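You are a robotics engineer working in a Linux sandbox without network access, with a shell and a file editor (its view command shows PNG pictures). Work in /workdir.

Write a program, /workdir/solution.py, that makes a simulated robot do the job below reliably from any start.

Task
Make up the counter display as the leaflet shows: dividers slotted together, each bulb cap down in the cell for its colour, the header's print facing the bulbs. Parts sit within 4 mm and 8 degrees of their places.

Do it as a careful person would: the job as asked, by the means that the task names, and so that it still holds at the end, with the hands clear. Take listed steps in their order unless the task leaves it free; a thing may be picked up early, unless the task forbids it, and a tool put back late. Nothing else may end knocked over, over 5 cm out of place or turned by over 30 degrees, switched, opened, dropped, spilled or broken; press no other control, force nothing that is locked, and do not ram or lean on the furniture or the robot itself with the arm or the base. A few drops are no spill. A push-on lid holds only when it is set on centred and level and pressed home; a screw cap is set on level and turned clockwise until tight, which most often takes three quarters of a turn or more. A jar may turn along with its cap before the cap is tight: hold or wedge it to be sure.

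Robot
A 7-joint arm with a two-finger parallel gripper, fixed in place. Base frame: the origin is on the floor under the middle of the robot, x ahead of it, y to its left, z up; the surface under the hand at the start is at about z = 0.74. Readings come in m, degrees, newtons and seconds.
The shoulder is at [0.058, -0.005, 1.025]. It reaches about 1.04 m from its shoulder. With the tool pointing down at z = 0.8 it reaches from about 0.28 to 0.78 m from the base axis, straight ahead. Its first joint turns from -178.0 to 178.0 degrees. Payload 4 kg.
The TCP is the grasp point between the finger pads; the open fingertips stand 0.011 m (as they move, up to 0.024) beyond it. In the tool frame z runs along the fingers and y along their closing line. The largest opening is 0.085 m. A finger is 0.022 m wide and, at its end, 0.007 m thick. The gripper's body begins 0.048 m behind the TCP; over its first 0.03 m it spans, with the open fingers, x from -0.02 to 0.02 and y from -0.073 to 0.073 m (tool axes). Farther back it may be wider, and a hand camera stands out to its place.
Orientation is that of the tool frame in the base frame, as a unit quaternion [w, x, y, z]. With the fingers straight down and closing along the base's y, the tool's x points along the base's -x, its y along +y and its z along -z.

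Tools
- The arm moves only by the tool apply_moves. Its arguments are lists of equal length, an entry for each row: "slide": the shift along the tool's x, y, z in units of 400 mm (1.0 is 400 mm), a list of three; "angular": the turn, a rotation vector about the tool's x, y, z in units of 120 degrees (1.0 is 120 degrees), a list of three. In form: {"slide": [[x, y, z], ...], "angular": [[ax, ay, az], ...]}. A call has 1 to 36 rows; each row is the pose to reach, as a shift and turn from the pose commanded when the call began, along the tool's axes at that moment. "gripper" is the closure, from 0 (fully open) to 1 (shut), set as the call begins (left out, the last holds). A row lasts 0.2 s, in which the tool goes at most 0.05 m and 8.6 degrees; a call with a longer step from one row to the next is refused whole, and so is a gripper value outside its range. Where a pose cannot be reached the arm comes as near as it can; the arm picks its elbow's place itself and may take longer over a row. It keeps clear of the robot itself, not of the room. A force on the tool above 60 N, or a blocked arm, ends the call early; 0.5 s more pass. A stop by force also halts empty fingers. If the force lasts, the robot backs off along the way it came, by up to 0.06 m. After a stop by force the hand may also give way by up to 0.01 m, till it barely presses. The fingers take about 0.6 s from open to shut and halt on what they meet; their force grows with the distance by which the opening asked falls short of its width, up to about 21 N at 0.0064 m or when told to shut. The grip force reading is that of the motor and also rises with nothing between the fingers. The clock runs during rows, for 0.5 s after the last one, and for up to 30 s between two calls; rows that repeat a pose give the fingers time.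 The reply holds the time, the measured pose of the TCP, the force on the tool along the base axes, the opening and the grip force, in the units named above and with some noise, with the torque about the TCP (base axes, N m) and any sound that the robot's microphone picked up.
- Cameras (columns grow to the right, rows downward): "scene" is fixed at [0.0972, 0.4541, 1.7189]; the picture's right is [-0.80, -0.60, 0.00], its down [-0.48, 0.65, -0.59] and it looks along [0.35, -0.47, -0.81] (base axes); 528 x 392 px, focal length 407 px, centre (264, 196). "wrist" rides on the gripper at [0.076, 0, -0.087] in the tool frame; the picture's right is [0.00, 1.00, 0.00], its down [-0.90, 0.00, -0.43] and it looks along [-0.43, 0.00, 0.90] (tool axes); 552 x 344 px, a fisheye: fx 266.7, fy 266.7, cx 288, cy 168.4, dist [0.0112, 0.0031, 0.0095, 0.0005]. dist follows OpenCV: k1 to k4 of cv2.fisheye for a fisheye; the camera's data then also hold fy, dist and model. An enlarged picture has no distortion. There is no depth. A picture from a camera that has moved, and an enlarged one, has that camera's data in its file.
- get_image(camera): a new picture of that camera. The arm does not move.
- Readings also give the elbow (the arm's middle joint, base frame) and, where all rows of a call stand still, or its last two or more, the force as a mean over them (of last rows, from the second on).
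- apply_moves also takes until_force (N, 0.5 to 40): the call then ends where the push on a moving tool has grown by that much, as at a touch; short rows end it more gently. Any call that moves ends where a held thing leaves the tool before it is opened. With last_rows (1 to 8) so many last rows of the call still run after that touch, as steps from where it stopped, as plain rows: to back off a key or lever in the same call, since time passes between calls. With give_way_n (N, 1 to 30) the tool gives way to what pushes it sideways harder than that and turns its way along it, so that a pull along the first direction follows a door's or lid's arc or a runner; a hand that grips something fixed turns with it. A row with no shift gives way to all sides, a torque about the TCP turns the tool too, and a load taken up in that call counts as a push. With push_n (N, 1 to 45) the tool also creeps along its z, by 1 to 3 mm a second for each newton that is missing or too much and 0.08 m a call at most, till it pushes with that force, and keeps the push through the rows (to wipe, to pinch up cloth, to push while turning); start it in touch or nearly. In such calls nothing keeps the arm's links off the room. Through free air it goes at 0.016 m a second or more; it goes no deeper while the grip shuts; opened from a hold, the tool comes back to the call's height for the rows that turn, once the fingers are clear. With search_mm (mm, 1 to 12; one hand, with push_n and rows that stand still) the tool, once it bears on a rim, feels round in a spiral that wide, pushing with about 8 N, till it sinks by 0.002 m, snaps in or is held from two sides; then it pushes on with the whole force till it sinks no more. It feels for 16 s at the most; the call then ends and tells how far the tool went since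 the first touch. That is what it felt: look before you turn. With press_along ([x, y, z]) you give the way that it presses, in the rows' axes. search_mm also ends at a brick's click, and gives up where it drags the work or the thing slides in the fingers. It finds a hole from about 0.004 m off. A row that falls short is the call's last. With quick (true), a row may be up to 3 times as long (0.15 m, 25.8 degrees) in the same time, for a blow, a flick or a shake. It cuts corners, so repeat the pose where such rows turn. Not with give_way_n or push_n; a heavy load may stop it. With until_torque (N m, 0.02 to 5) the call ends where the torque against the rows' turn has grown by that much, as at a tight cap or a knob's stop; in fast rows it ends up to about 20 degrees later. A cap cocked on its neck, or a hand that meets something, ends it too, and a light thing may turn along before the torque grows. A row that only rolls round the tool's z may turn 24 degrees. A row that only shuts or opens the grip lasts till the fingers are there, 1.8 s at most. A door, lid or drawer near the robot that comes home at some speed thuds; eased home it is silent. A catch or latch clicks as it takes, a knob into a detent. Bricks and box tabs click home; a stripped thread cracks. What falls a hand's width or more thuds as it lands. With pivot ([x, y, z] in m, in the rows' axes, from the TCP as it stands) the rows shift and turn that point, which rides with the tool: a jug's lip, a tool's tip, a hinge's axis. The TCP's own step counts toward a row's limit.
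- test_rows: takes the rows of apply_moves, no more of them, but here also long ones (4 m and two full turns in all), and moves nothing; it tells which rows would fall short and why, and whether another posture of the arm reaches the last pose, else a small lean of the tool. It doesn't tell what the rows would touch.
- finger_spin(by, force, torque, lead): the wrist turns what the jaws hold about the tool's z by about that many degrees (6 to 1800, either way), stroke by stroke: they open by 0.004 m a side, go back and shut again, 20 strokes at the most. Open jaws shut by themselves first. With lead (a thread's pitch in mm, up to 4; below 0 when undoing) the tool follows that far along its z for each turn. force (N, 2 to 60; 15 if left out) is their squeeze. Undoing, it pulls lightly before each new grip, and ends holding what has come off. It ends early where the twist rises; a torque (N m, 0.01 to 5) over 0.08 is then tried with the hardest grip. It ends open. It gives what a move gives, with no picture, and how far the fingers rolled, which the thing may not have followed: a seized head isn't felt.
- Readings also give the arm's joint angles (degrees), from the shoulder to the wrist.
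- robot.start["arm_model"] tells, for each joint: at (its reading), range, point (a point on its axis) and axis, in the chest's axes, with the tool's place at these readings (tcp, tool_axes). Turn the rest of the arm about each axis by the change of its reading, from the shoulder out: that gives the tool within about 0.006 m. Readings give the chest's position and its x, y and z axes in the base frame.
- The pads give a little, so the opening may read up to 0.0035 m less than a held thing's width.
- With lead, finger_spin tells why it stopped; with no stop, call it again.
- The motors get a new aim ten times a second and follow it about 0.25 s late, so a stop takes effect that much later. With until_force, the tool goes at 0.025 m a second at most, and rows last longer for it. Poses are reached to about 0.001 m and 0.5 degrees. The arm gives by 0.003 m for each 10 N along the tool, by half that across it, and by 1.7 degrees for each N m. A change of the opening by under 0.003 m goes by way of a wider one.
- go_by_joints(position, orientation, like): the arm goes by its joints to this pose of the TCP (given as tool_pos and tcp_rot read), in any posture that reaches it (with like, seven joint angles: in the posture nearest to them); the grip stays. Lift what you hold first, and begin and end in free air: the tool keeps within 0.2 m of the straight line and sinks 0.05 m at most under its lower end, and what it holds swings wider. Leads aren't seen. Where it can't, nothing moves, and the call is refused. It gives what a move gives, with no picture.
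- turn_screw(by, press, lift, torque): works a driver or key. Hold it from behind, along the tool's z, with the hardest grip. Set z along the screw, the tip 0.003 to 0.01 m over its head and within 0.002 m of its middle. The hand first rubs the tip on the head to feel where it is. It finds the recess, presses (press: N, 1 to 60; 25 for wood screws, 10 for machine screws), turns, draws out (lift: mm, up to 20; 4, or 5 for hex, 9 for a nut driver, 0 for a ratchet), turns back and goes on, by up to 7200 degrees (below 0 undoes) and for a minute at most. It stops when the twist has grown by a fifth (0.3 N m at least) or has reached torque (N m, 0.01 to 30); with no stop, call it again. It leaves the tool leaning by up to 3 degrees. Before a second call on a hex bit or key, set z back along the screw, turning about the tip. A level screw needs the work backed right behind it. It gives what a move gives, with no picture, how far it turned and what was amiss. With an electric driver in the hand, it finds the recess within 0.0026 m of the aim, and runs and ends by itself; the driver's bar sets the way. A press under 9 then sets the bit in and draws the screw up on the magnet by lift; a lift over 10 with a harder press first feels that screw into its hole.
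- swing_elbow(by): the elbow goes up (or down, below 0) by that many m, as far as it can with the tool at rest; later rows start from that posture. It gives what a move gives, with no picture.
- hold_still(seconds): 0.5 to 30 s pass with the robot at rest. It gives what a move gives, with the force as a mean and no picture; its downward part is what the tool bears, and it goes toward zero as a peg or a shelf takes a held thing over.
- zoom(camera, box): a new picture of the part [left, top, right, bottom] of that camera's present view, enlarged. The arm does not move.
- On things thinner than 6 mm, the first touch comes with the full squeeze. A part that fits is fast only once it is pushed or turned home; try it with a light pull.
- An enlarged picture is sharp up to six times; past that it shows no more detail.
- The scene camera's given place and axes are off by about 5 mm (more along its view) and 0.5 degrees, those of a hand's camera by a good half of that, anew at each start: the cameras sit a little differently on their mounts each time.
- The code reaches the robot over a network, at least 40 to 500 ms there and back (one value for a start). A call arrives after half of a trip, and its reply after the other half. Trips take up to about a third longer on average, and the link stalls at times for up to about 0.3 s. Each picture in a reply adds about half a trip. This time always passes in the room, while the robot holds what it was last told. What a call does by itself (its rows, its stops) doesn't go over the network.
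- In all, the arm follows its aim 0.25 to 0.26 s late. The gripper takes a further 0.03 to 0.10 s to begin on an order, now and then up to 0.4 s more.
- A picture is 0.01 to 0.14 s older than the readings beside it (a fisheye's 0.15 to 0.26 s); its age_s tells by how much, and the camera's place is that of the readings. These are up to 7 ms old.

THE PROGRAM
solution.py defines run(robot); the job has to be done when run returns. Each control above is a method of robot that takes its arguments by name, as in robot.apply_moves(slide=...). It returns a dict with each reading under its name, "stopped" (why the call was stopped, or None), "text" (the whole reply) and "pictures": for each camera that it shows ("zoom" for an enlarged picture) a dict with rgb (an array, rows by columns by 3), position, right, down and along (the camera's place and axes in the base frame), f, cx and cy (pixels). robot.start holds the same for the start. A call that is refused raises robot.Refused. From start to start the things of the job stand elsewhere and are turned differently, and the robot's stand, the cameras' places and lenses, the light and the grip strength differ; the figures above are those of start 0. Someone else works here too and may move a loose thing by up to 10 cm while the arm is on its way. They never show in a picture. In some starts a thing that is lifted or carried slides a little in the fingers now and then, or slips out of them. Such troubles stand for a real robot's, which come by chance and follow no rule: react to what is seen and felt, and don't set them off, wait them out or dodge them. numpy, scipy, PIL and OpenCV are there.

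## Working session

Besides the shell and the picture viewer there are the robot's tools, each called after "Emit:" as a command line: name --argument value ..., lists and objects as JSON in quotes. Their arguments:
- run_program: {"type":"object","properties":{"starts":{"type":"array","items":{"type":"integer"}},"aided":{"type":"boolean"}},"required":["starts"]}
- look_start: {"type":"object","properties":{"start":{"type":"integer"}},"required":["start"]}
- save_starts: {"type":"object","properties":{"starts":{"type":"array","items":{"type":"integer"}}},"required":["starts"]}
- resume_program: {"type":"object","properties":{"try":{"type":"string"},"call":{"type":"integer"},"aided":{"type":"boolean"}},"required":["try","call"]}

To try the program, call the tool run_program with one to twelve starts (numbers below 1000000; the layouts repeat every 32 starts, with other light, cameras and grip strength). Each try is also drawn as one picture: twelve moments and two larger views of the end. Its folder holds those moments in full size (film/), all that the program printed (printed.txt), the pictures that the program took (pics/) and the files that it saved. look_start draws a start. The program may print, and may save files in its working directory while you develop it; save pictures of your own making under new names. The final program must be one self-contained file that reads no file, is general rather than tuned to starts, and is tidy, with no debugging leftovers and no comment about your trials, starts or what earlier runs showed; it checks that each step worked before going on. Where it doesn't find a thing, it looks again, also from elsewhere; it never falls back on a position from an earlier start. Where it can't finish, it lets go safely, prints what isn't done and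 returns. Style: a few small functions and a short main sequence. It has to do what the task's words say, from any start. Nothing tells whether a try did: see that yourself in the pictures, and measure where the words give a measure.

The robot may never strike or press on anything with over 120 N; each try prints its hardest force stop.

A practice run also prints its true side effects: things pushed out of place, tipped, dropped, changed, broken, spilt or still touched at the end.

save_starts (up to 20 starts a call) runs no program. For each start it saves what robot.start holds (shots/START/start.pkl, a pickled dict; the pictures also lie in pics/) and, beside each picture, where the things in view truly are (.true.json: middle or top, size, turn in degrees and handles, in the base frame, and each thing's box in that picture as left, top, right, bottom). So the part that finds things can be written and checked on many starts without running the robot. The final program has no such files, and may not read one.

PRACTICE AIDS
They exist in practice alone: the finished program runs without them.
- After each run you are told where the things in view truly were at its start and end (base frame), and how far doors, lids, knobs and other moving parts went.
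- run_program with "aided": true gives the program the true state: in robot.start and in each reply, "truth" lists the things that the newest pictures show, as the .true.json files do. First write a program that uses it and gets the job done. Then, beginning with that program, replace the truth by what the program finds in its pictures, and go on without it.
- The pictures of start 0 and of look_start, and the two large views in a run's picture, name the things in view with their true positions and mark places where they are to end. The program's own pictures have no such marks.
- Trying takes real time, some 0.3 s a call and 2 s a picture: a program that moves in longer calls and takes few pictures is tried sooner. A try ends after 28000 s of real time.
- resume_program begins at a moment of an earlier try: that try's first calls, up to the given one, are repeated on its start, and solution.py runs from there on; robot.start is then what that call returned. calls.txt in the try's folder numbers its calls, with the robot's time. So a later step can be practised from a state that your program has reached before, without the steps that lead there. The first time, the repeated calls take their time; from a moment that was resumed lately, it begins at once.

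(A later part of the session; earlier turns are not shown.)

Emit:
run_program --starts '[1000,1001,1002,1003,1004,1005,1006,1007,1008,1009,1010,1011]'

```text
start 1000: the program ran to its end; ended at 677 s after 337 calls; force stops 0; side effects: none; picture: runs/051_start1000/film.png
truly, at the start (base frame, m): display tray middle [0.546, 0.126, 0.769], turned -85.0 degrees; long divider middle [0.509, 0.446, 0.761], turned -107.0 degrees; long divider middle [0.55, 0.434, 0.761], turned -107.0 degrees; short divider middle [0.389, 0.484, 0.761], turned -107.0 degrees; short divider middle [0.429, 0.471, 0.761], turned -107.0 degrees; short divider middle [0.469, 0.459, 0.761], turned -107.0 degrees; header card middle [0.587, 0.422, 0.823], turned -107.0 degrees; yellow party bulb middle [0.693, -0.361, 0.776], turned -152.0 degrees; blue party bulb middle [0.345, -0.284, 0.776], turned 8.0 degrees; green party bulb middle [0.775, -0.226, 0.776], turned 68.0 degrees; red party bulb middle [0.658, -0.063, 0.776], turned -10.0 degrees; blue party bulb middle [0.509, -0.413, 0.776], turned 179.0 degrees; green party bulb middle [0.374, -0.163, 0.776], turned 10.0 degrees; red party bulb middle [0.525, -0.112, 0.78], turned -90.0 degrees; yellow party bulb middle [0.378, -0.082, 0.776], turned -39.0 degrees; green party bulb middle [0.686, -0.156, 0.776], turned 32.0 degrees
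truly, at the end (base frame, m): display tray middle [0.547, 0.127, 0.769], turned -84.0 degrees; long divider middle [0.575, 0.13, 0.775], turned -84.0 degrees; long divider middle [0.513, 0.123, 0.775], turned -84.0 degrees; short divider middle [0.55, 0.065, 0.775], turned -174.0 degrees; short divider middle [0.544, 0.127, 0.775], turned -173.0 degrees; short divider middle [0.537, 0.188, 0.775], turned -173.0 degrees; header card middle [0.643, 0.136, 0.819], turned -84.0 degrees; yellow party bulb middle [0.473, 0.214, 0.78], turned -101.0 degrees; blue party bulb middle [0.615, 0.04, 0.78], turned 74.0 degrees; green party bulb middle [0.484, 0.09, 0.78], turned 119.0 degrees; red party bulb middle [0.547, 0.096, 0.78], turned 11.0 degrees; blue party bulb middle [0.479, 0.152, 0.78], turned -115.0 degrees; green party bulb middle [0.596, 0.226, 0.78], turned 76.0 degrees; red party bulb middle [0.491, 0.029, 0.78], turned -69.0 degrees; yellow party bulb middle [0.552, 0.035, 0.78], turned -18.0 degrees; green party bulb middle [0.54, 0.157, 0.78], turned 83.0 degrees

start 1001: the program ran to its end; ended at 751 s after 327 calls; force stops 0; side effects: none; picture: runs/051_start1001/film.png
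truly, at the start (base frame, m): display tray middle [0.381, 0.354, 0.769], turned -42.0 degrees; long divider middle [0.229, 0.642, 0.761], turned -46.0 degrees; long divider middle [0.259, 0.672, 0.761], turned -46.0 degrees; short divider middle [0.139, 0.554, 0.761], turned -46.0 degrees; short divider middle [0.169, 0.584, 0.761], turned -46.0 degrees; short divider middle [0.199, 0.613, 0.761], turned -46.0 degrees; header card middle [0.288, 0.699, 0.823], turned -46.0 degrees; yellow party bulb middle [0.651, 0.358, 0.776], turned -81.0 degrees; blue party bulb middle [0.555, -0.022, 0.776], turned -137.0 degrees; green party bulb middle [0.629, -0.099, 0.776], turned 12.0 degrees; red party bulb middle [0.671, -0.033, 0.776], turned 61.0 degrees; blue party bulb middle [0.609, 0.134, 0.78], turned -45.0 degrees; green party bulb middle [0.708, 0.192, 0.776], turned 122.0 degrees; red party bulb middle [0.357, 0.155, 0.776], turned -168.0 degrees; yellow party bulb middle [0.498, 0.496, 0.776], turned 98.0 degrees; green party bulb middle [0.736, 0.042, 0.776], turned 179.0 degrees
truly, at the end (base frame, m): display tray middle [0.381, 0.355, 0.769], turned -42.0 degrees; long divider middle [0.399, 0.377, 0.775], turned -42.0 degrees; long divider middle [0.358, 0.331, 0.775], turned -42.0 degrees; short divider middle [0.424, 0.312, 0.775], turned -132.0 degrees; short divider middle [0.379, 0.353, 0.775], turned -133.0 degrees; short divider middle [0.333, 0.396, 0.775], turned -133.0 degrees; header card middle [0.447, 0.427, 0.819], turned -42.0 degrees; yellow party bulb middle [0.448, 0.291, 0.78], turned -64.0 degrees; blue party bulb middle [0.314, 0.328, 0.78], turned -74.0 degrees; green party bulb middle [0.352, 0.462, 0.78], turned 89.0 degrees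; red party bulb middle [0.406, 0.244, 0.78], turned 109.0 degrees; blue party bulb middle [0.31, 0.417, 0.78], turned 33.0 degrees; green party bulb middle [0.355, 0.374, 0.78], turned 155.0 degrees; red party bulb middle [0.399, 0.42, 0.78], turned -150.0 degrees; yellow party bulb middle [0.444, 0.378, 0.78], turned 86.0 degrees; green party bulb middle [0.36, 0.287, 0.78], turned -133.0 degrees

start 1002: the program ran to its end; ended at 626 s after 305 calls; force stops 0; side effects: none; picture: runs/051_start1002/film.png
truly, at the start (base frame, m): display tray middle [0.257, 0.378, 0.769], turned -135.0 degrees; long divider middle [0.184, 0.661, 0.761], turned -40.0 degrees; long divider middle [0.211, 0.694, 0.761], turned -40.0 degrees; short divider middle [0.104, 0.564, 0.761], turned -40.0 degrees; short divider middle [0.131, 0.596, 0.761], turned -40.0 degrees; short divider middle [0.158, 0.629, 0.761], turned -40.0 degrees; header card middle [0.236, 0.724, 0.823], turned -40.0 degrees; yellow party bulb middle [0.542, 0.048, 0.776], turned 82.0 degrees; blue party bulb middle [0.779, 0.214, 0.776], turned -52.0 degrees; green party bulb middle [0.432, 0.069, 0.776], turned -150.0 degrees; red party bulb middle [0.493, 0.415, 0.776], turned -72.0 degrees; blue party bulb middle [0.709, -0.001, 0.776], turned -18.0 degrees; green party bulb middle [0.595, -0.057, 0.776], turned 67.0 degrees; red party bulb middle [0.381, 0.264, 0.776], turned 49.0 degrees; yellow party bulb middle [0.581, 0.37, 0.776], turned 176.0 degrees; green party bulb middle [0.674, 0.311, 0.776], turned 141.0 degrees
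truly, at the end (base frame, m): display tray middle [0.257, 0.378, 0.769], turned -135.0 degrees; long divider middle [0.277, 0.358, 0.775], turned -135.0 degrees; long divider middle [0.233, 0.403, 0.775], turned -135.0 degrees; short divider middle [0.211, 0.336, 0.775], turned -46.0 degrees; short divider middle [0.255, 0.38, 0.775], turned -46.0 degrees; short divider middle [0.299, 0.424, 0.775], turned -45.0 degrees; header card middle [0.324, 0.308, 0.819], turned -135.0 degrees; yellow party bulb middle [0.276, 0.49, 0.78], turned 142.0 degrees; blue party bulb middle [0.321, 0.446, 0.78], turned -38.0 degrees; green party bulb middle [0.364, 0.401, 0.78], turned -75.0 degrees; red party bulb middle [0.145, 0.358, 0.78], turned -27.0 degrees; blue party bulb middle [0.232, 0.446, 0.78], turned 57.0 degrees; green party bulb middle [0.189, 0.402, 0.78], turned 142.0 degrees; red party bulb middle [0.32, 0.358, 0.78], turned 64.0 degrees; yellow party bulb middle [0.277, 0.314, 0.78], turned -154.0 degrees; green party bulb middle [0.276, 0.402, 0.78], turned -174.0 degrees

start 1003: the program ran to its end; ended at 602 s after 338 calls; force stops 0; side effects: none; picture: runs/051_start1003/film.png
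truly, at the start (base frame, m): display tray middle [0.497, -0.012, 0.769], turned -91.0 degrees; long divider middle [0.475, 0.305, 0.761], turned -91.0 degrees; long divider middle [0.517, 0.304, 0.761], turned -91.0 degrees; short divider middle [0.349, 0.307, 0.761], turned -91.0 degrees; short divider middle [0.391, 0.307, 0.761], turned -91.0 degrees; short divider middle [0.433, 0.306, 0.761], turned -91.0 degrees; header card middle [0.557, 0.304, 0.823], turned -91.0 degrees; yellow party bulb middle [0.678, -0.091, 0.776], turned 7.0 degrees; blue party bulb middle [0.658, -0.478, 0.776], turned -133.0 degrees; green party bulb middle [0.336, -0.322, 0.776], turned 159.0 degrees; red party bulb middle [0.688, -0.188, 0.776], turned 160.0 degrees; blue party bulb middle [0.259, -0.043, 0.776], turned -128.0 degrees; green party bulb middle [0.331, -0.14, 0.776], turned -59.0 degrees; red party bulb middle [0.681, 0.076, 0.776], turned 25.0 degrees; yellow party bulb middle [0.387, -0.484, 0.776], turned -114.0 degrees; green party bulb middle [0.544, -0.503, 0.776], turned 74.0 degrees
truly, at the end (base frame, m): display tray middle [0.502, -0.012, 0.769], turned -90.0 degrees; long divider middle [0.53, -0.014, 0.775], turned -91.0 degrees; long divider middle [0.468, -0.013, 0.775], turned -90.0 degrees; short divider middle [0.498, -0.075, 0.775], turned 179.0 degrees; short divider middle [0.499, -0.013, 0.775], turned 179.0 degrees; short divider middle [0.499, 0.049, 0.775], turned 179.0 degrees; header card middle [0.598, -0.013, 0.819], turned -90.0 degrees; yellow party bulb middle [0.561, -0.044, 0.78], turned 21.0 degrees; blue party bulb middle [0.499, 0.081, 0.78], turned -88.0 degrees; green party bulb middle [0.499, 0.018, 0.78], turned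 -156.0 degrees; red party bulb middle [0.436, -0.104, 0.78], turned 174.0 degrees; blue party bulb middle [0.437, 0.02, 0.78], turned -97.0 degrees; green party bulb middle [0.562, 0.08, 0.78], turned 16.0 degrees; red party bulb middle [0.499, -0.043, 0.78], turned 24.0 degrees; yellow party bulb middle [0.437, 0.082, 0.78], turned -54.0 degrees; green party bulb middle [0.436, -0.042, 0.78], turned 134.0 degrees
solution.py:653: RuntimeWarning: invalid value encountered in sqrt
  return [view.pixels(view.origin + circle + sight * np.sqrt(1 - (GLOBE / norm(sight)) ** 2))]

start 1004: the program ran to its end; ended at 611 s after 321 calls; force stops 0; side effects: none; picture: runs/051_start1004/film.png
truly, at the start (base frame, m): display tray middle [0.381, 0.393, 0.769], turned -29.0 degrees; long divider middle [0.198, 0.669, 0.761], turned -66.0 degrees; long divider middle [0.236, 0.686, 0.761], turned -66.0 degrees; short divider middle [0.082, 0.618, 0.761], turned -66.0 degrees; short divider middle [0.121, 0.635, 0.761], turned -66.0 degrees; short divider middle [0.159, 0.652, 0.761], turned -66.0 degrees; header card middle [0.273, 0.702, 0.823], turned -66.0 degrees; yellow party bulb middle [0.617, 0.468, 0.776], turned 119.0 degrees; blue party bulb middle [0.715, 0.005, 0.776], turned 146.0 degrees; green party bulb middle [0.732, 0.169, 0.78], turned -45.0 degrees; red party bulb middle [0.6, 0.301, 0.78], turned -45.0 degrees; blue party bulb middle [0.818, 0.257, 0.776], turned 42.0 degrees; green party bulb middle [0.616, 0.0, 0.776], turned 102.0 degrees; red party bulb middle [0.497, 0.562, 0.776], turned -3.0 degrees; yellow party bulb middle [0.6, 0.213, 0.78], turned -45.0 degrees; green party bulb middle [0.505, 0.104, 0.776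], turned 7.0 degrees
truly, at the end (base frame, m): display tray middle [0.382, 0.394, 0.769], turned -29.0 degrees; long divider middle [0.394, 0.418, 0.775], turned -28.0 degrees; long divider middle [0.364, 0.364, 0.775], turned -28.0 degrees; short divider middle [0.434, 0.361, 0.775], turned -119.0 degrees; short divider middle [0.38, 0.391, 0.775], turned -118.0 degrees; short divider middle [0.325, 0.421, 0.775], turned -118.0 degrees; header card middle [0.428, 0.478, 0.819], turned -29.0 degrees; yellow party bulb middle [0.437, 0.43, 0.78], turned 120.0 degrees; blue party bulb middle [0.324, 0.351, 0.78], turned -167.0 degrees; green party bulb middle [0.352, 0.406, 0.78], turned 2.0 degrees; red party bulb middle [0.407, 0.376, 0.78], turned -28.0 degrees; blue party bulb middle [0.491, 0.4, 0.78], turned 58.0 degrees; green party bulb middle [0.377, 0.322, 0.78], turned 134.0 degrees; red party bulb middle [0.382, 0.46, 0.78], turned -2.0 degrees; yellow party bulb middle [0.461, 0.347, 0.78], turned -29.0 degrees; green party bulb middle [0.328, 0.49, 0.78], turned 54.0 degrees

start 1005: the program ran to its end; ended at 739 s after 331 calls; force stops 0; side effects: none; picture: runs/051_start1005/film.png
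truly, at the start (base frame, m): display tray middle [0.441, 0.016, 0.769], turned -97.0 degrees; long divider middle [0.451, 0.335, 0.761], turned -114.0 degrees; long divider middle [0.489, 0.318, 0.761], turned -114.0 degrees; short divider middle [0.336, 0.386, 0.761], turned -114.0 degrees; short divider middle [0.374, 0.369, 0.761], turned -114.0 degrees; short divider middle [0.413, 0.352, 0.761], turned -114.0 degrees; header card middle [0.526, 0.302, 0.823], turned -114.0 degrees; yellow party bulb middle [0.505, -0.509, 0.776], turned -61.0 degrees; blue party bulb middle [0.537, -0.336, 0.78], turned -90.0 degrees; green party bulb middle [0.687, -0.386, 0.776], turned 56.0 degrees; red party bulb middle [0.627, -0.282, 0.776], turned 13.0 degrees; blue party bulb middle [0.31, -0.256, 0.776], turned -149.0 degrees; green party bulb middle [0.628, -0.475, 0.776], turned 148.0 degrees; red party bulb middle [0.611, -0.076, 0.776], turned 69.0 degrees; yellow party bulb middle [0.638, -0.153, 0.776], turned -36.0 degrees; green party bulb middle [0.321, -0.356, 0.776], turned 55.0 degrees
truly, at the end (base frame, m): display tray middle [0.439, 0.017, 0.769], turned -96.0 degrees; long divider middle [0.467, 0.015, 0.775], turned -96.0 degrees; long divider middle [0.405, 0.022, 0.775], turned -96.0 degrees; short divider middle [0.429, -0.043, 0.775], turned 174.0 degrees; short divider middle [0.436, 0.018, 0.775], turned 173.0 degrees; short divider middle [0.443, 0.08, 0.775], turned 173.0 degrees; header card middle [0.535, 0.006, 0.819], turned -96.0 degrees; yellow party bulb middle [0.384, 0.117, 0.78], turned 72.0 degrees; blue party bulb middle [0.377, 0.055, 0.78], turned -22.0 degrees; green party bulb middle [0.439, 0.049, 0.78], turned 95.0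 degrees; red party bulb middle [0.364, -0.068, 0.78], turned 22.0 degrees; blue party bulb middle [0.488, -0.081, 0.78], turned -140.0 degrees; green party bulb middle [0.372, -0.006, 0.78], turned -174.0 degrees; red party bulb middle [0.501, 0.042, 0.78], turned 78.0 degrees; yellow party bulb middle [0.426, -0.074, 0.78], turned -42.0 degrees; green party bulb middle [0.508, 0.104, 0.78], turned 108.0 degrees

start 1006: the program ran to its end; ended at 680 s after 339 calls; force stops 0; side effects: none; picture: runs/051_start1006/film.png
truly, at the start (base frame, m): display tray middle [0.382, 0.456, 0.769], turned 45.0 degrees; long divider middle [0.166, 0.707, 0.761], turned -24.0 degrees; long divider middle [0.183, 0.745, 0.761], turned -24.0 degrees; short divider middle [0.116, 0.591, 0.761], turned -24.0 degrees; short divider middle [0.133, 0.63, 0.761], turned -24.0 degrees; short divider middle [0.15, 0.668, 0.761], turned -24.0 degrees; header card middle [0.199, 0.781, 0.823], turned -24.0 degrees; yellow party bulb middle [0.598, 0.312, 0.776], turned 72.0 degrees; blue party bulb middle [0.732, 0.099, 0.776], turned 112.0 degrees; green party bulb middle [0.726, 0.32, 0.776], turned 100.0 degrees; red party bulb middle [0.665, -0.001, 0.776], turned -103.0 degrees; blue party bulb middle [0.573, 0.169, 0.78], turned -45.0 degrees; green party bulb middle [0.495, 0.058, 0.776], turned -51.0 degrees; red party bulb middle [0.158, 0.42, 0.776], turned -32.0 degrees; yellow party bulb middle [0.23, 0.295, 0.776], turned -20.0 degrees; green party bulb middle [0.406, 0.251, 0.776], turned -44.0 degrees
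truly, at the end (base frame, m): display tray middle [0.383, 0.451, 0.769], turned 45.0 degrees; long divider middle [0.363, 0.47, 0.775], turned 45.0 degrees; long divider middle [0.407, 0.426, 0.775], turned -135.0 degrees; short divider middle [0.43, 0.492, 0.775], turned -45.0 degrees; short divider middle [0.386, 0.448, 0.775], turned -45.0 degrees; short divider middle [0.342, 0.404, 0.775], turned -44.0 degrees; header card middle [0.314, 0.518, 0.819], turned 45.0 degrees; yellow party bulb middle [0.451, 0.513, 0.78], turned 103.0 degrees; blue party bulb middle [0.407, 0.382, 0.78], turned 157.0 degrees; green party bulb middle [0.364, 0.426, 0.78], turned 145.0 degrees; red party bulb middle [0.495, 0.471, 0.78], turned -58.0 degrees; blue party bulb middle [0.32, 0.382, 0.78], turned 16.0 degrees; green party bulb middle [0.451, 0.426, 0.78], turned -6.0 degrees; red party bulb middle [0.408, 0.471, 0.78], turned -32.0 degrees; yellow party bulb middle [0.363, 0.514, 0.78], turned -21.0 degrees; green party bulb middle [0.275, 0.426, 0.78], turned -30.0 degrees

start 1007: the program ran to its end; ended at 588 s after 328 calls; force stops 0; side effects: none; picture: runs/051_start1007/film.png
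truly, at the start (base frame, m): display tray middle [0.51, -0.04, 0.769], turned -89.0 degrees; long divider middle [0.485, 0.281, 0.761], turned -111.0 degrees; long divider middle [0.524, 0.266, 0.761], turned -111.0 degrees; short divider middle [0.367, 0.327, 0.761], turned -111.0 degrees; short divider middle [0.406, 0.312, 0.761], turned -111.0 degrees; short divider middle [0.446, 0.296, 0.761], turned -111.0 degrees; header card middle [0.561, 0.252, 0.823], turned -111.0 degrees; yellow party bulb middle [0.757, -0.314, 0.776], turned -57.0 degrees; blue party bulb middle [0.617, -0.232, 0.776], turned -172.0 degrees; green party bulb middle [0.586, -0.563, 0.776], turned -107.0 degrees; red party bulb middle [0.537, -0.262, 0.78], turned -90.0 degrees; blue party bulb middle [0.298, -0.386, 0.776], turned 29.0 degrees; green party bulb middle [0.306, -0.516, 0.776], turned -142.0 degrees; red party bulb middle [0.357, -0.023, 0.776], turned 162.0 degrees; yellow party bulb middle [0.325, -0.256, 0.776], turned 9.0 degrees; green party bulb middle [0.657, -0.419, 0.776], turned 35.0 degrees
truly, at the end (base frame, m): display tray middle [0.508, -0.038, 0.769], turned -88.0 degrees; long divider middle [0.536, -0.038, 0.775], turned -88.0 degrees; long divider middle [0.473, -0.04, 0.775], turned 92.0 degrees; short divider middle [0.507, -0.101, 0.775], turned -179.0 degrees; short divider middle [0.505, -0.039, 0.775], turned -178.0 degrees; short divider middle [0.503, 0.024, 0.775], turned -178.0 degrees; header card middle [0.605, -0.036, 0.819], turned -88.0 degrees; yellow party bulb middle [0.439, 0.053, 0.78], turned -25.0 degrees; blue party bulb middle [0.57, -0.128, 0.78], turned -154.0 degrees; green party bulb middle [0.444, -0.071, 0.78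], turned -44.0 degrees; red party bulb middle [0.506, -0.069, 0.78], turned -59.0 degrees; blue party bulb middle [0.501, 0.055, 0.78], turned 91.0 degrees; green party bulb middle [0.503, -0.007, 0.78], turned -80.0 degrees; red party bulb middle [0.565, -0.004, 0.78], turned 164.0 degrees; yellow party bulb middle [0.568, -0.066, 0.78], turned 41.0 degrees; green party bulb middle [0.563, 0.058, 0.78], turned 112.0 degrees

start 1008: the program ran to its end; ended at 1064 s after 522 calls; force stops 0; side effects: none; picture: runs/051_start1008/film.png
truly, at the start (base frame, m): display tray middle [0.251, 0.424, 0.769], turned -124.0 degrees; long divider middle [0.073, 0.684, 0.761], turned -34.0 degrees; long divider middle [0.096, 0.719, 0.761], turned -34.0 degrees; short divider middle [0.003, 0.579, 0.761], turned -34.0 degrees; short divider middle [0.026, 0.614, 0.761], turned -34.0 degrees; short divider middle [0.049, 0.649, 0.761], turned -34.0 degrees; header card middle [0.118, 0.752, 0.823], turned -34.0 degrees; yellow party bulb middle [0.374, 0.597, 0.776], turned 148.0 degrees; blue party bulb middle [0.466, 0.076, 0.776], turned 56.0 degrees; green party bulb middle [0.756, 0.342, 0.776], turned 29.0 degrees; red party bulb middle [0.611, 0.449, 0.776], turned 127.0 degrees; blue party bulb middle [0.473, 0.484, 0.776], turned 26.0 degrees; green party bulb middle [0.647, 0.062, 0.776], turned -73.0 degrees; red party bulb middle [0.654, 0.363, 0.776], turned -101.0 degrees; yellow party bulb middle [0.494, 0.248, 0.78], turned -45.0 degrees; green party bulb middle [0.551, -0.002, 0.776], turned 31.0 degrees
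truly, at the end (base frame, m): display tray middle [0.251, 0.425, 0.769], turned -124.0 degrees; long divider middle [0.273, 0.409, 0.775], turned -124.0 degrees; long divider middle [0.223, 0.444, 0.775], turned -124.0 degrees; short divider middle [0.213, 0.375, 0.775], turned -35.0 degrees; short divider middle [0.248, 0.427, 0.775], turned -34.0 degrees; short divider middle [0.283, 0.478, 0.775], turned -34.0 degrees; header card middle [0.332, 0.372, 0.819], turned -124.0 degrees; yellow party bulb middle [0.196, 0.349, 0.78], turned 178.0 degrees; blue party bulb middle [0.214, 0.487, 0.78], turned 112.0 degrees; green party bulb middle [0.352, 0.47, 0.78], turned 40.0 degrees; red party bulb middle [0.23, 0.401, 0.78], turned 153.0 degrees; blue party bulb middle [0.247, 0.315, 0.78], turned 22.0 degrees; green party bulb middle [0.179, 0.435, 0.78], turned -2.0 degrees; red party bulb middle [0.144, 0.384, 0.78], turned -60.0 degrees; yellow party bulb middle [0.281, 0.366, 0.78], turned -19.0 degrees; green party bulb middle [0.265, 0.452, 0.78], turned 87.0 degrees

start 1009: the program ran to its end; ended at 680 s after 330 calls; force stops 0; side effects: none; picture: runs/051_start1009/film.png
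truly, at the start (base frame, m): display tray middle [0.478, -0.05, 0.769], turned -90.0 degrees; long divider middle [0.431, 0.294, 0.761], turned -76.0 degrees; long divider middle [0.471, 0.304, 0.761], turned -76.0 degrees; short divider middle [0.308, 0.263, 0.761], turned -76.0 degrees; short divider middle [0.349, 0.273, 0.761], turned -76.0 degrees; short divider middle [0.39, 0.283, 0.761], turned -76.0 degrees; header card middle [0.51, 0.314, 0.823], turned -76.0 degrees; yellow party bulb middle [0.581, -0.393, 0.776], turned -35.0 degrees; blue party bulb middle [0.734, -0.344, 0.776], turned 83.0 degrees; green party bulb middle [0.419, -0.53, 0.776], turned -112.0 degrees; red party bulb middle [0.318, -0.343, 0.776], turned 62.0 degrees; blue party bulb middle [0.312, -0.193, 0.776], turned 93.0 degrees; green party bulb middle [0.589, -0.525, 0.776], turned -12.0 degrees; red party bulb middle [0.62, -0.114, 0.776], turned 172.0 degrees; yellow party bulb middle [0.629, -0.291, 0.776], turned -125.0 degrees; green party bulb middle [0.413, -0.448, 0.78], turned -90.0 degrees
truly, at the end (base frame, m): display tray middle [0.481, -0.05, 0.769], turned -90.0 degrees; long divider middle [0.508, -0.051, 0.775], turned -90.0 degrees; long divider middle [0.446, -0.05, 0.775], turned -90.0 degrees; short divider middle [0.477, -0.112, 0.775], turned 178.0 degrees; short divider middle [0.477, -0.051, 0.775], turned 179.0 degrees; short divider middle [0.477, 0.012, 0.775], turned 178.0 degrees; header card middle [0.577, -0.05, 0.819], turned -90.0 degrees; yellow party bulb middle [0.415, 0.043, 0.78], turned -4.0 degrees; blue party bulb middle [0.477, 0.043, 0.78], turned 84.0 degrees; green party bulb middle [0.477, -0.019, 0.78], turned -52.0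 degrees; red party bulb middle [0.415, -0.143, 0.78], turned 92.0 degrees; blue party bulb middle [0.539, -0.144, 0.78], turned 123.0 degrees; green party bulb middle [0.415, -0.081, 0.78], turned 33.0 degrees; red party bulb middle [0.477, -0.082, 0.78], turned 157.0 degrees; yellow party bulb middle [0.477, -0.143, 0.78], turned -110.0 degrees; green party bulb middle [0.539, 0.043, 0.78], turned 0.0 degrees

start 1010: the program ran to its end; ended at 606 s after 329 calls; force stops 0; side effects: none; picture: runs/051_start1010/film.png
truly, at the start (base frame, m): display tray middle [0.438, 0.421, 0.769], turned 46.0 degrees; long divider middle [0.217, 0.582, 0.761], turned -41.0 degrees; long divider middle [0.244, 0.613, 0.761], turned -41.0 degrees; short divider middle [0.135, 0.486, 0.761], turned -41.0 degrees; short divider middle [0.162, 0.518, 0.761], turned -41.0 degrees; short divider middle [0.189, 0.55, 0.761], turned -41.0 degrees; header card middle [0.27, 0.644, 0.823], turned -41.0 degrees; yellow party bulb middle [0.676, 0.062, 0.776], turned -101.0 degrees; blue party bulb middle [0.657, 0.378, 0.776], turned 124.0 degrees; green party bulb middle [0.587, 0.029, 0.776], turned -109.0 degrees; red party bulb middle [0.238, 0.297, 0.776], turned -70.0 degrees; blue party bulb middle [0.573, 0.169, 0.78], turned -45.0 degrees; green party bulb middle [0.489, 0.048, 0.776], turned -83.0 degrees; red party bulb middle [0.431, 0.115, 0.776], turned 98.0 degrees; yellow party bulb middle [0.306, 0.254, 0.776], turned 79.0 degrees; green party bulb middle [0.354, 0.198, 0.776], turned -139.0 degrees
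truly, at the end (base frame, m): display tray middle [0.438, 0.422, 0.769], turned 46.0 degrees; long divider middle [0.419, 0.442, 0.775], turned -134.0 degrees; long divider middle [0.463, 0.398, 0.775], turned -134.0 degrees; short divider middle [0.484, 0.465, 0.775], turned -45.0 degrees; short divider middle [0.441, 0.42, 0.775], turned -46.0 degrees; short divider middle [0.398, 0.375, 0.775], turned -45.0 degrees; header card middle [0.37, 0.49, 0.819], turned 46.0 degrees; yellow party bulb middle [0.421, 0.31, 0.78], turned -70.0 degrees; blue party bulb middle [0.461, 0.53, 0.78], turned 140.0 degrees; green party bulb middle [0.418, 0.398, 0.78], turned -64.0 degrees; red party bulb middle [0.375, 0.441, 0.78], turned -85.0 degrees; blue party bulb middle [0.465, 0.355, 0.78], turned -28.0 degrees; green party bulb middle [0.506, 0.399, 0.78], turned -42.0 degrees; red party bulb middle [0.55, 0.443, 0.78], turned 129.0 degrees; yellow party bulb middle [0.418, 0.485, 0.78], turned 80.0 degrees; green party bulb middle [0.332, 0.396, 0.78], turned -108.0 degrees

start 1011: the program ran to its end; ended at 613 s after 320 calls; force stops 0; side effects: none; picture: runs/051_start1011/film.png
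truly, at the start (base frame, m): display tray middle [0.439, 0.102, 0.769], turned 179.0 degrees; long divider middle [0.425, 0.401, 0.761], turned -75.0 degrees; long divider middle [0.465, 0.412, 0.761], turned -75.0 degrees; short divider middle [0.303, 0.368, 0.761], turned -75.0 degrees; short divider middle [0.344, 0.379, 0.761], turned -75.0 degrees; short divider middle [0.384, 0.39, 0.761], turned -75.0 degrees; header card middle [0.504, 0.422, 0.823], turned -75.0 degrees; yellow party bulb middle [0.258, 0.025, 0.776], turned 117.0 degrees; blue party bulb middle [0.532, -0.156, 0.776], turned -105.0 degrees; green party bulb middle [0.593, -0.295, 0.776], turned 100.0 degrees; red party bulb middle [0.646, -0.176, 0.776], turned 56.0 degrees; blue party bulb middle [0.284, -0.077, 0.776], turned -19.0 degrees; green party bulb middle [0.494, -0.431, 0.776], turned -9.0 degrees; red party bulb middle [0.373, -0.065, 0.776], turned 71.0 degrees; yellow party bulb middle [0.502, -0.066, 0.776], turned 111.0 degrees; green party bulb middle [0.401, -0.483, 0.776], turned 0.0 degrees
truly, at the end (base frame, m): display tray middle [0.439, 0.102, 0.769], turned 179.0 degrees; long divider middle [0.44, 0.074, 0.775], turned 179.0 degrees; long divider middle [0.44, 0.137, 0.775], turned 179.0 degrees; short divider middle [0.378, 0.106, 0.775], turned -91.0 degrees; short divider middle [0.44, 0.105, 0.775], turned -90.0 degrees; short divider middle [0.502, 0.104, 0.775], turned -90.0 degrees; header card middle [0.436, 0.005, 0.819], turned 179.0 degrees; yellow party bulb middle [0.346, 0.106, 0.78], turned 176.0 degrees; blue party bulb middle [0.531, 0.104, 0.78], turned -75.0 degrees; green party bulb middle [0.531, 0.042, 0.78], turned 129.0 degrees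; red party bulb middle [0.408, 0.106, 0.78], turned 86.0 degrees; blue party bulb middle [0.345, 0.045, 0.78], turned 10.0 degrees; green party bulb middle [0.469, 0.105, 0.78], turned 50.0 degrees; red party bulb middle [0.47, 0.042, 0.78], turned 116.0 degrees; yellow party bulb middle [0.408, 0.043, 0.78], turned 126.0 degrees; green party bulb middle [0.409, 0.168, 0.78], turned 75.0 degrees
```

```bash
cd /workdir && ls runs/051_start1003 runs/051_start1003/film; cat runs/051_start1003/printed.txt; for d in runs/051_*; do echo $d $(wc -c < $d/printed.txt) $(grep -ci "left the tool" $d/calls.txt); done; head -5 runs/051_start1008/calls.txt
```

```text
runs/051_start1003:
calls.txt
film
film.png
pics
printed.txt
solution.py

runs/051_start1003/film:
00_0s.png
01_31s.png
02_56s.png
03_98s.png
04_125s.png
05_159s.png
06_199s.png
07_251s.png
08_312s.png
09_412s.png
10_510s.png
11_602s.png
solution.py:653: RuntimeWarning: invalid value encountered in sqrt
  return [view.pixels(view.origin + circle + sight * np.sqrt(1 - (GLOBE / norm(sight)) ** 2))]
runs/051_start1000 0 0
runs/051_start1001 0 0
runs/051_start1002 0 0
runs/051_start1003 162 0
runs/051_start1004 0 0
runs/051_start1005 0 0
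runs/051_start1006 0 0
runs/051_start1007 0 0
runs/051_start1008 0 0
runs/051_start1009 0 0
runs/051_start1010 0 0
runs/051_start1011 0 0
1 3.3 s apply_moves
2 3.4 s get_image
3 6.2 s apply_moves
4 6.4 s get_image
5 10.2 s apply_moves
```

View /workdir/runs/051_start1008/film.png

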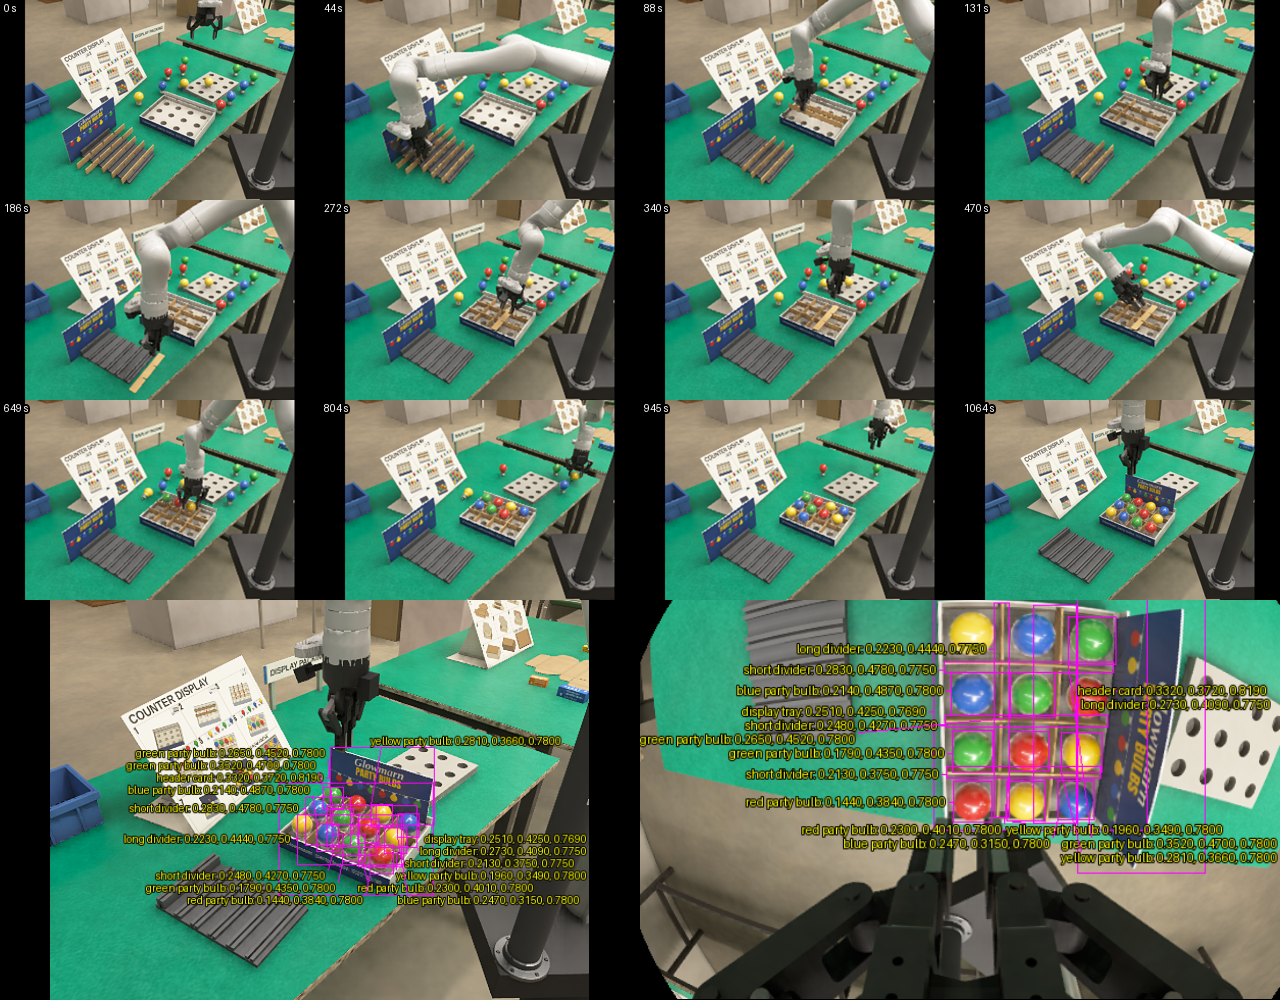

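```bash
cd /workdir && mkdir -p ends && cat > ends/051.txt <<'E'
1000 T .547 .127 -84; L .575 .13 .775 -84; L .513 .123 .775 -84; S .55 .065 .775 -174; S .544 .127 .775 -173; S .537 .188 .775 -173; H .643 .136 .819 -84; Y .473 .214 .78; B .615 .04 .78; G .484 .09 .78; R .547 .096 .78; B .479 .152 .78; G .596 .226 .78; R .491 .029 .78; Y .552 .035 .78; G .54 .157 .78
1001 T .381 .355 -42; L .399 .377 .775 -42; L .358 .331 .775 -42; S .424 .312 .775 -132; S .379 .353 .775 -133; S .333 .396 .775 -133; H .447 .427 .819 -42; Y .448 .291 .78; B .314 .328 .78; G .352 .462 .78; R .406 .244 .78; B .31 .417 .78; G .355 .374 .78; R .399 .42 .78; Y .444 .378 .78; G .36 .287 .78
1002 T .257 .378 -135; L .277 .358 .775 -135; L .233 .403 .775 -135; S .211 .336 .775 -46; S .255 .38 .775 -46; S .299 .424 .775 -45; H .324 .308 .819 -135; Y .276 .49 .78; B .321 .446 .78; G .364 .401 .78; R .145 .358 .78; B .232 .446 .78; G .189 .402 .78; R .32 .358 .78; Y .277 .314 .78; G .276 .402 .78
1003 T .502 -.012 -90; L .53 -.014 .775 -91; L .468 -.013 .775 -90; S .498 -.075 .775 179; S .499 -.013 .775 179; S .499 .049 .775 179; H .598 -.013 .819 -90; Y .561 -.044 .78; B .499 .081 .78; G .499 .018 .78; R .436 -.104 .78; B .437 .02 .78; G .562 .08 .78; R .499 -.043 .78; Y .437 .082 .78; G .436 -.042 .78
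1004 T .382 .394 -29; L .394 .418 .775 -28; L .364 .364 .775 -28; S .434 .361 .775 -119; S .38 .391 .775 -118; S .325 .421 .775 -118; H .428 .478 .819 -29; Y .437 .43 .78; B .324 .351 .78; G .352 .406 .78; R .407 .376 .78; B .491 .4 .78; G .377 .322 .78; R .382 .46 .78; Y .461 .347 .78; G .328 .49 .78
1005 T .439 .017 -96; L .467 .015 .775 -96; L .405 .022 .775 -96; S .429 -.043 .775 174; S .436 .018 .775 173; S .443 .08 .775 173; H .535 .006 .819 -96; Y .384 .117 .78; B .377 .055 .78; G .439 .049 .78; R .364 -.068 .78; B .488 -.081 .78; G .372 -.006 .78; R .501 .042 .78; Y .426 -.074 .78; G .508 .104 .78
1006 T .383 .451 45; L .363 .47 .775 45; L .407 .426 .775 -135; S .43 .492 .775 -45; S .386 .448 .775 -45; S .342 .404 .775 -44; H .314 .518 .819 45; Y .451 .513 .78; B .407 .382 .78; G .364 .426 .78; R .495 .471 .78; B .32 .382 .78; G .451 .426 .78; R .408 .471 .78; Y .363 .514 .78; G .275 .426 .78
1007 T .508 -.038 -88; L .536 -.038 .775 -88; L .473 -.04 .775 92; S .507 -.101 .775 -179; S .505 -.039 .775 -178; S .503 .024 .775 -178; H .605 -.036 .819 -88; Y .439 .053 .78; B .57 -.128 .78; G .444 -.071 .78; R .506 -.069 .78; B .501 .055 .78; G .503 -.007 .78; R .565 -.004 .78; Y .568 -.066 .78; G .563 .058 .78
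1008 T .251 .425 -124; L .273 .409 .775 -124; L .223 .444 .775 -124; S .213 .375 .775 -35; S .248 .427 .775 -34; S .283 .478 .775 -34; H .332 .372 .819 -124; Y .196 .349 .78; B .214 .487 .78; G .352 .47 .78; R .23 .401 .78; B .247 .315 .78; G .179 .435 .78; R .144 .384 .78; Y .281 .366 .78; G .265 .452 .78
1009 T .481 -.05 -90; L .508 -.051 .775 -90; L .446 -.05 .775 -90; S .477 -.112 .775 178; S .477 -.051 .775 179; S .477 .012 .775 178; H .577 -.05 .819 -90; Y .415 .043 .78; B .477 .043 .78; G .477 -.019 .78; R .415 -.143 .78; B .539 -.144 .78; G .415 -.081 .78; R .477 -.082 .78; Y .477 -.143 .78; G .539 .043 .78
1010 T .438 .422 46; L .419 .442 .775 -134; L .463 .398 .775 -134; S .484 .465 .775 -45; S .441 .42 .775 -46; S .398 .375 .775 -45; H .37 .49 .819 46; Y .421 .31 .78; B .461 .53 .78; G .418 .398 .78; R .375 .441 .78; B .465 .355 .78; G .506 .399 .78; R .55 .443 .78; Y .418 .485 .78; G .332 .396 .78
1011 T .439 .102 179; L .44 .074 .775 179; L .44 .137 .775 179; S .378 .106 .775 -91; S .44 .105 .775 -90; S .502 .104 .775 -90; H .436 .005 .819 179; Y .346 .106 .78; B .531 .104 .78; G .531 .042 .78; R .408 .106 .78; B .345 .045 .78; G .469 .105 .78; R .47 .042 .78; Y .408 .043 .78; G .409 .168 .78
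E
cat > dev/t_told.py <<'E'
import sys, numpy as np
PLAN='GRYBBGRYYBGR'; C=np.array([((c-1.5)*62,(1-r)*62) for r in range(3) for c in range(4)])
for line in open(sys.argv[1]):
    s,rest=line.split(' ',1); it=[p.split() for p in rest.split(';')]
    tx,ty,ta=map(float,it[0][1:]); a=np.radians(ta); R=np.array([[np.cos(a),np.sin(a)],[-np.sin(a),np.cos(a)]])
    w={'bulb':0,'div':0,'head':0,'turn':0}; ok=True; cells=set()
    for k,*v in it[1:]:
        v=list(map(float,v)); p=R@(np.array(v[:2])-(tx,ty))*1000+(0,3.5)
        if k in 'RGBY':
            i=np.linalg.norm(C-p,axis=1).argmin(); cells.add(i); w['bulb']=max(w['bulb'],np.linalg.norm(C[i]-p)); ok&=PLAN[i]==k and abs(v[2]-.78)<.0015
        else:
            P={'L':[(0,31),(0,-31)],'S':[(0,0),(62,0),(-62,0)],'H':[(0,98.25)]}[k]
            e=np.linalg.norm(np.array(P)-p,axis=1).min(); kk='head' if k=='H' else 'div'; w[kk]=max(w[kk],e)
            d=v[3]-ta-(90 if k=='S' else 0); d=(d+180)%360-180 if k=='H' else (d+90)%180-90
            w['turn']=max(w['turn'],abs(d)); ok&=abs(v[2]-(.819 if k=='H' else .775))<.0015
    print(s,'colours/heights ok' if ok and len(cells)==9 else 'BAD',{k:round(float(x),1) for k,x in w.items()})
E
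python dev/t_told.py ends/051.txt
cat > dev/endsheet.py <<'E'
import sys,glob,cv2,numpy as np
r=int(sys.argv[1]); ims=[]
for d in sorted(glob.glob(f'/workdir/runs/{r:03d}_*')):
    f=sorted(glob.glob(d+'/pics/*wrist*.png'))[-1]; im=cv2.imread(f)[:260,76:476].copy()
    cv2.putText(im,d.split('start')[-1],(4,250),0,0.6,(255,255,255),2); ims.append(im)
while len(ims)%3: ims.append(ims[0]*0)
cv2.imwrite('/workdir/v/a.png',np.vstack([np.hstack(ims[i:i+3]) for i in range(0,len(ims),3)]))
ims=[]
for d in sorted(glob.glob(f'/workdir/runs/{r:03d}_*')):
    im=cv2.imread(sorted(glob.glob(d+'/film/*.png'))[-1]); im=cv2.resize(im,(440,327),interpolation=cv2.INTER_AREA)
    cv2.putText(im,d.split('start')[-1],(4,320),0,0.6,(255,255,255),2); ims.append(im)
while len(ims)%3: ims.append(ims[0]*0)
cv2.imwrite('/workdir/v/b.png',np.vstack([np.hstack(ims[i:i+3]) for i in range(0,len(ims),3)]))
E
ls runs/051_start1003/pics | tail -4; python dev/endsheet.py 51
```

```text
1000 colours/heights ok {'bulb': 1.6, 'div': 0.7, 'head': 2.0, 'turn': 1.0}
1001 colours/heights ok {'bulb': 2.4, 'div': 2.2, 'head': 3.0, 'turn': 1.0}
1002 colours/heights ok {'bulb': 1.4, 'div': 0.8, 'head': 3.0, 'turn': 1.0}
1003 colours/heights ok {'bulb': 1.8, 'div': 2.1, 'head': 1.6, 'turn': 1.0}
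1004 colours/heights ok {'bulb': 1.3, 'div': 1.3, 'head': 1.1, 'turn': 1.0}
1005 colours/heights ok {'bulb': 1.7, 'div': 1.4, 'head': 2.1, 'turn': 1.0}
1006 colours/heights ok {'bulb': 1.3, 'div': 0.8, 'head': 2.0, 'turn': 1.0}
1007 colours/heights ok {'bulb': 1.0, 'div': 1.1, 'head': 2.7, 'turn': 1.0}
1008 colours/heights ok {'bulb': 1.3, 'div': 1.0, 'head': 2.4, 'turn': 1.0}
1009 colours/heights ok {'bulb': 1.1, 'div': 1.1, 'head': 1.2, 'turn': 2.0}
1010 colours/heights ok {'bulb': 1.6, 'div': 1.2, 'head': 2.2, 'turn': 2.0}
1011 colours/heights ok {'bulb': 1.5, 'div': 1.6, 'head': 2.6, 'turn': 1.0}
360_wrist.json
360_wrist.png
383_wrist.json
383_wrist.png
```

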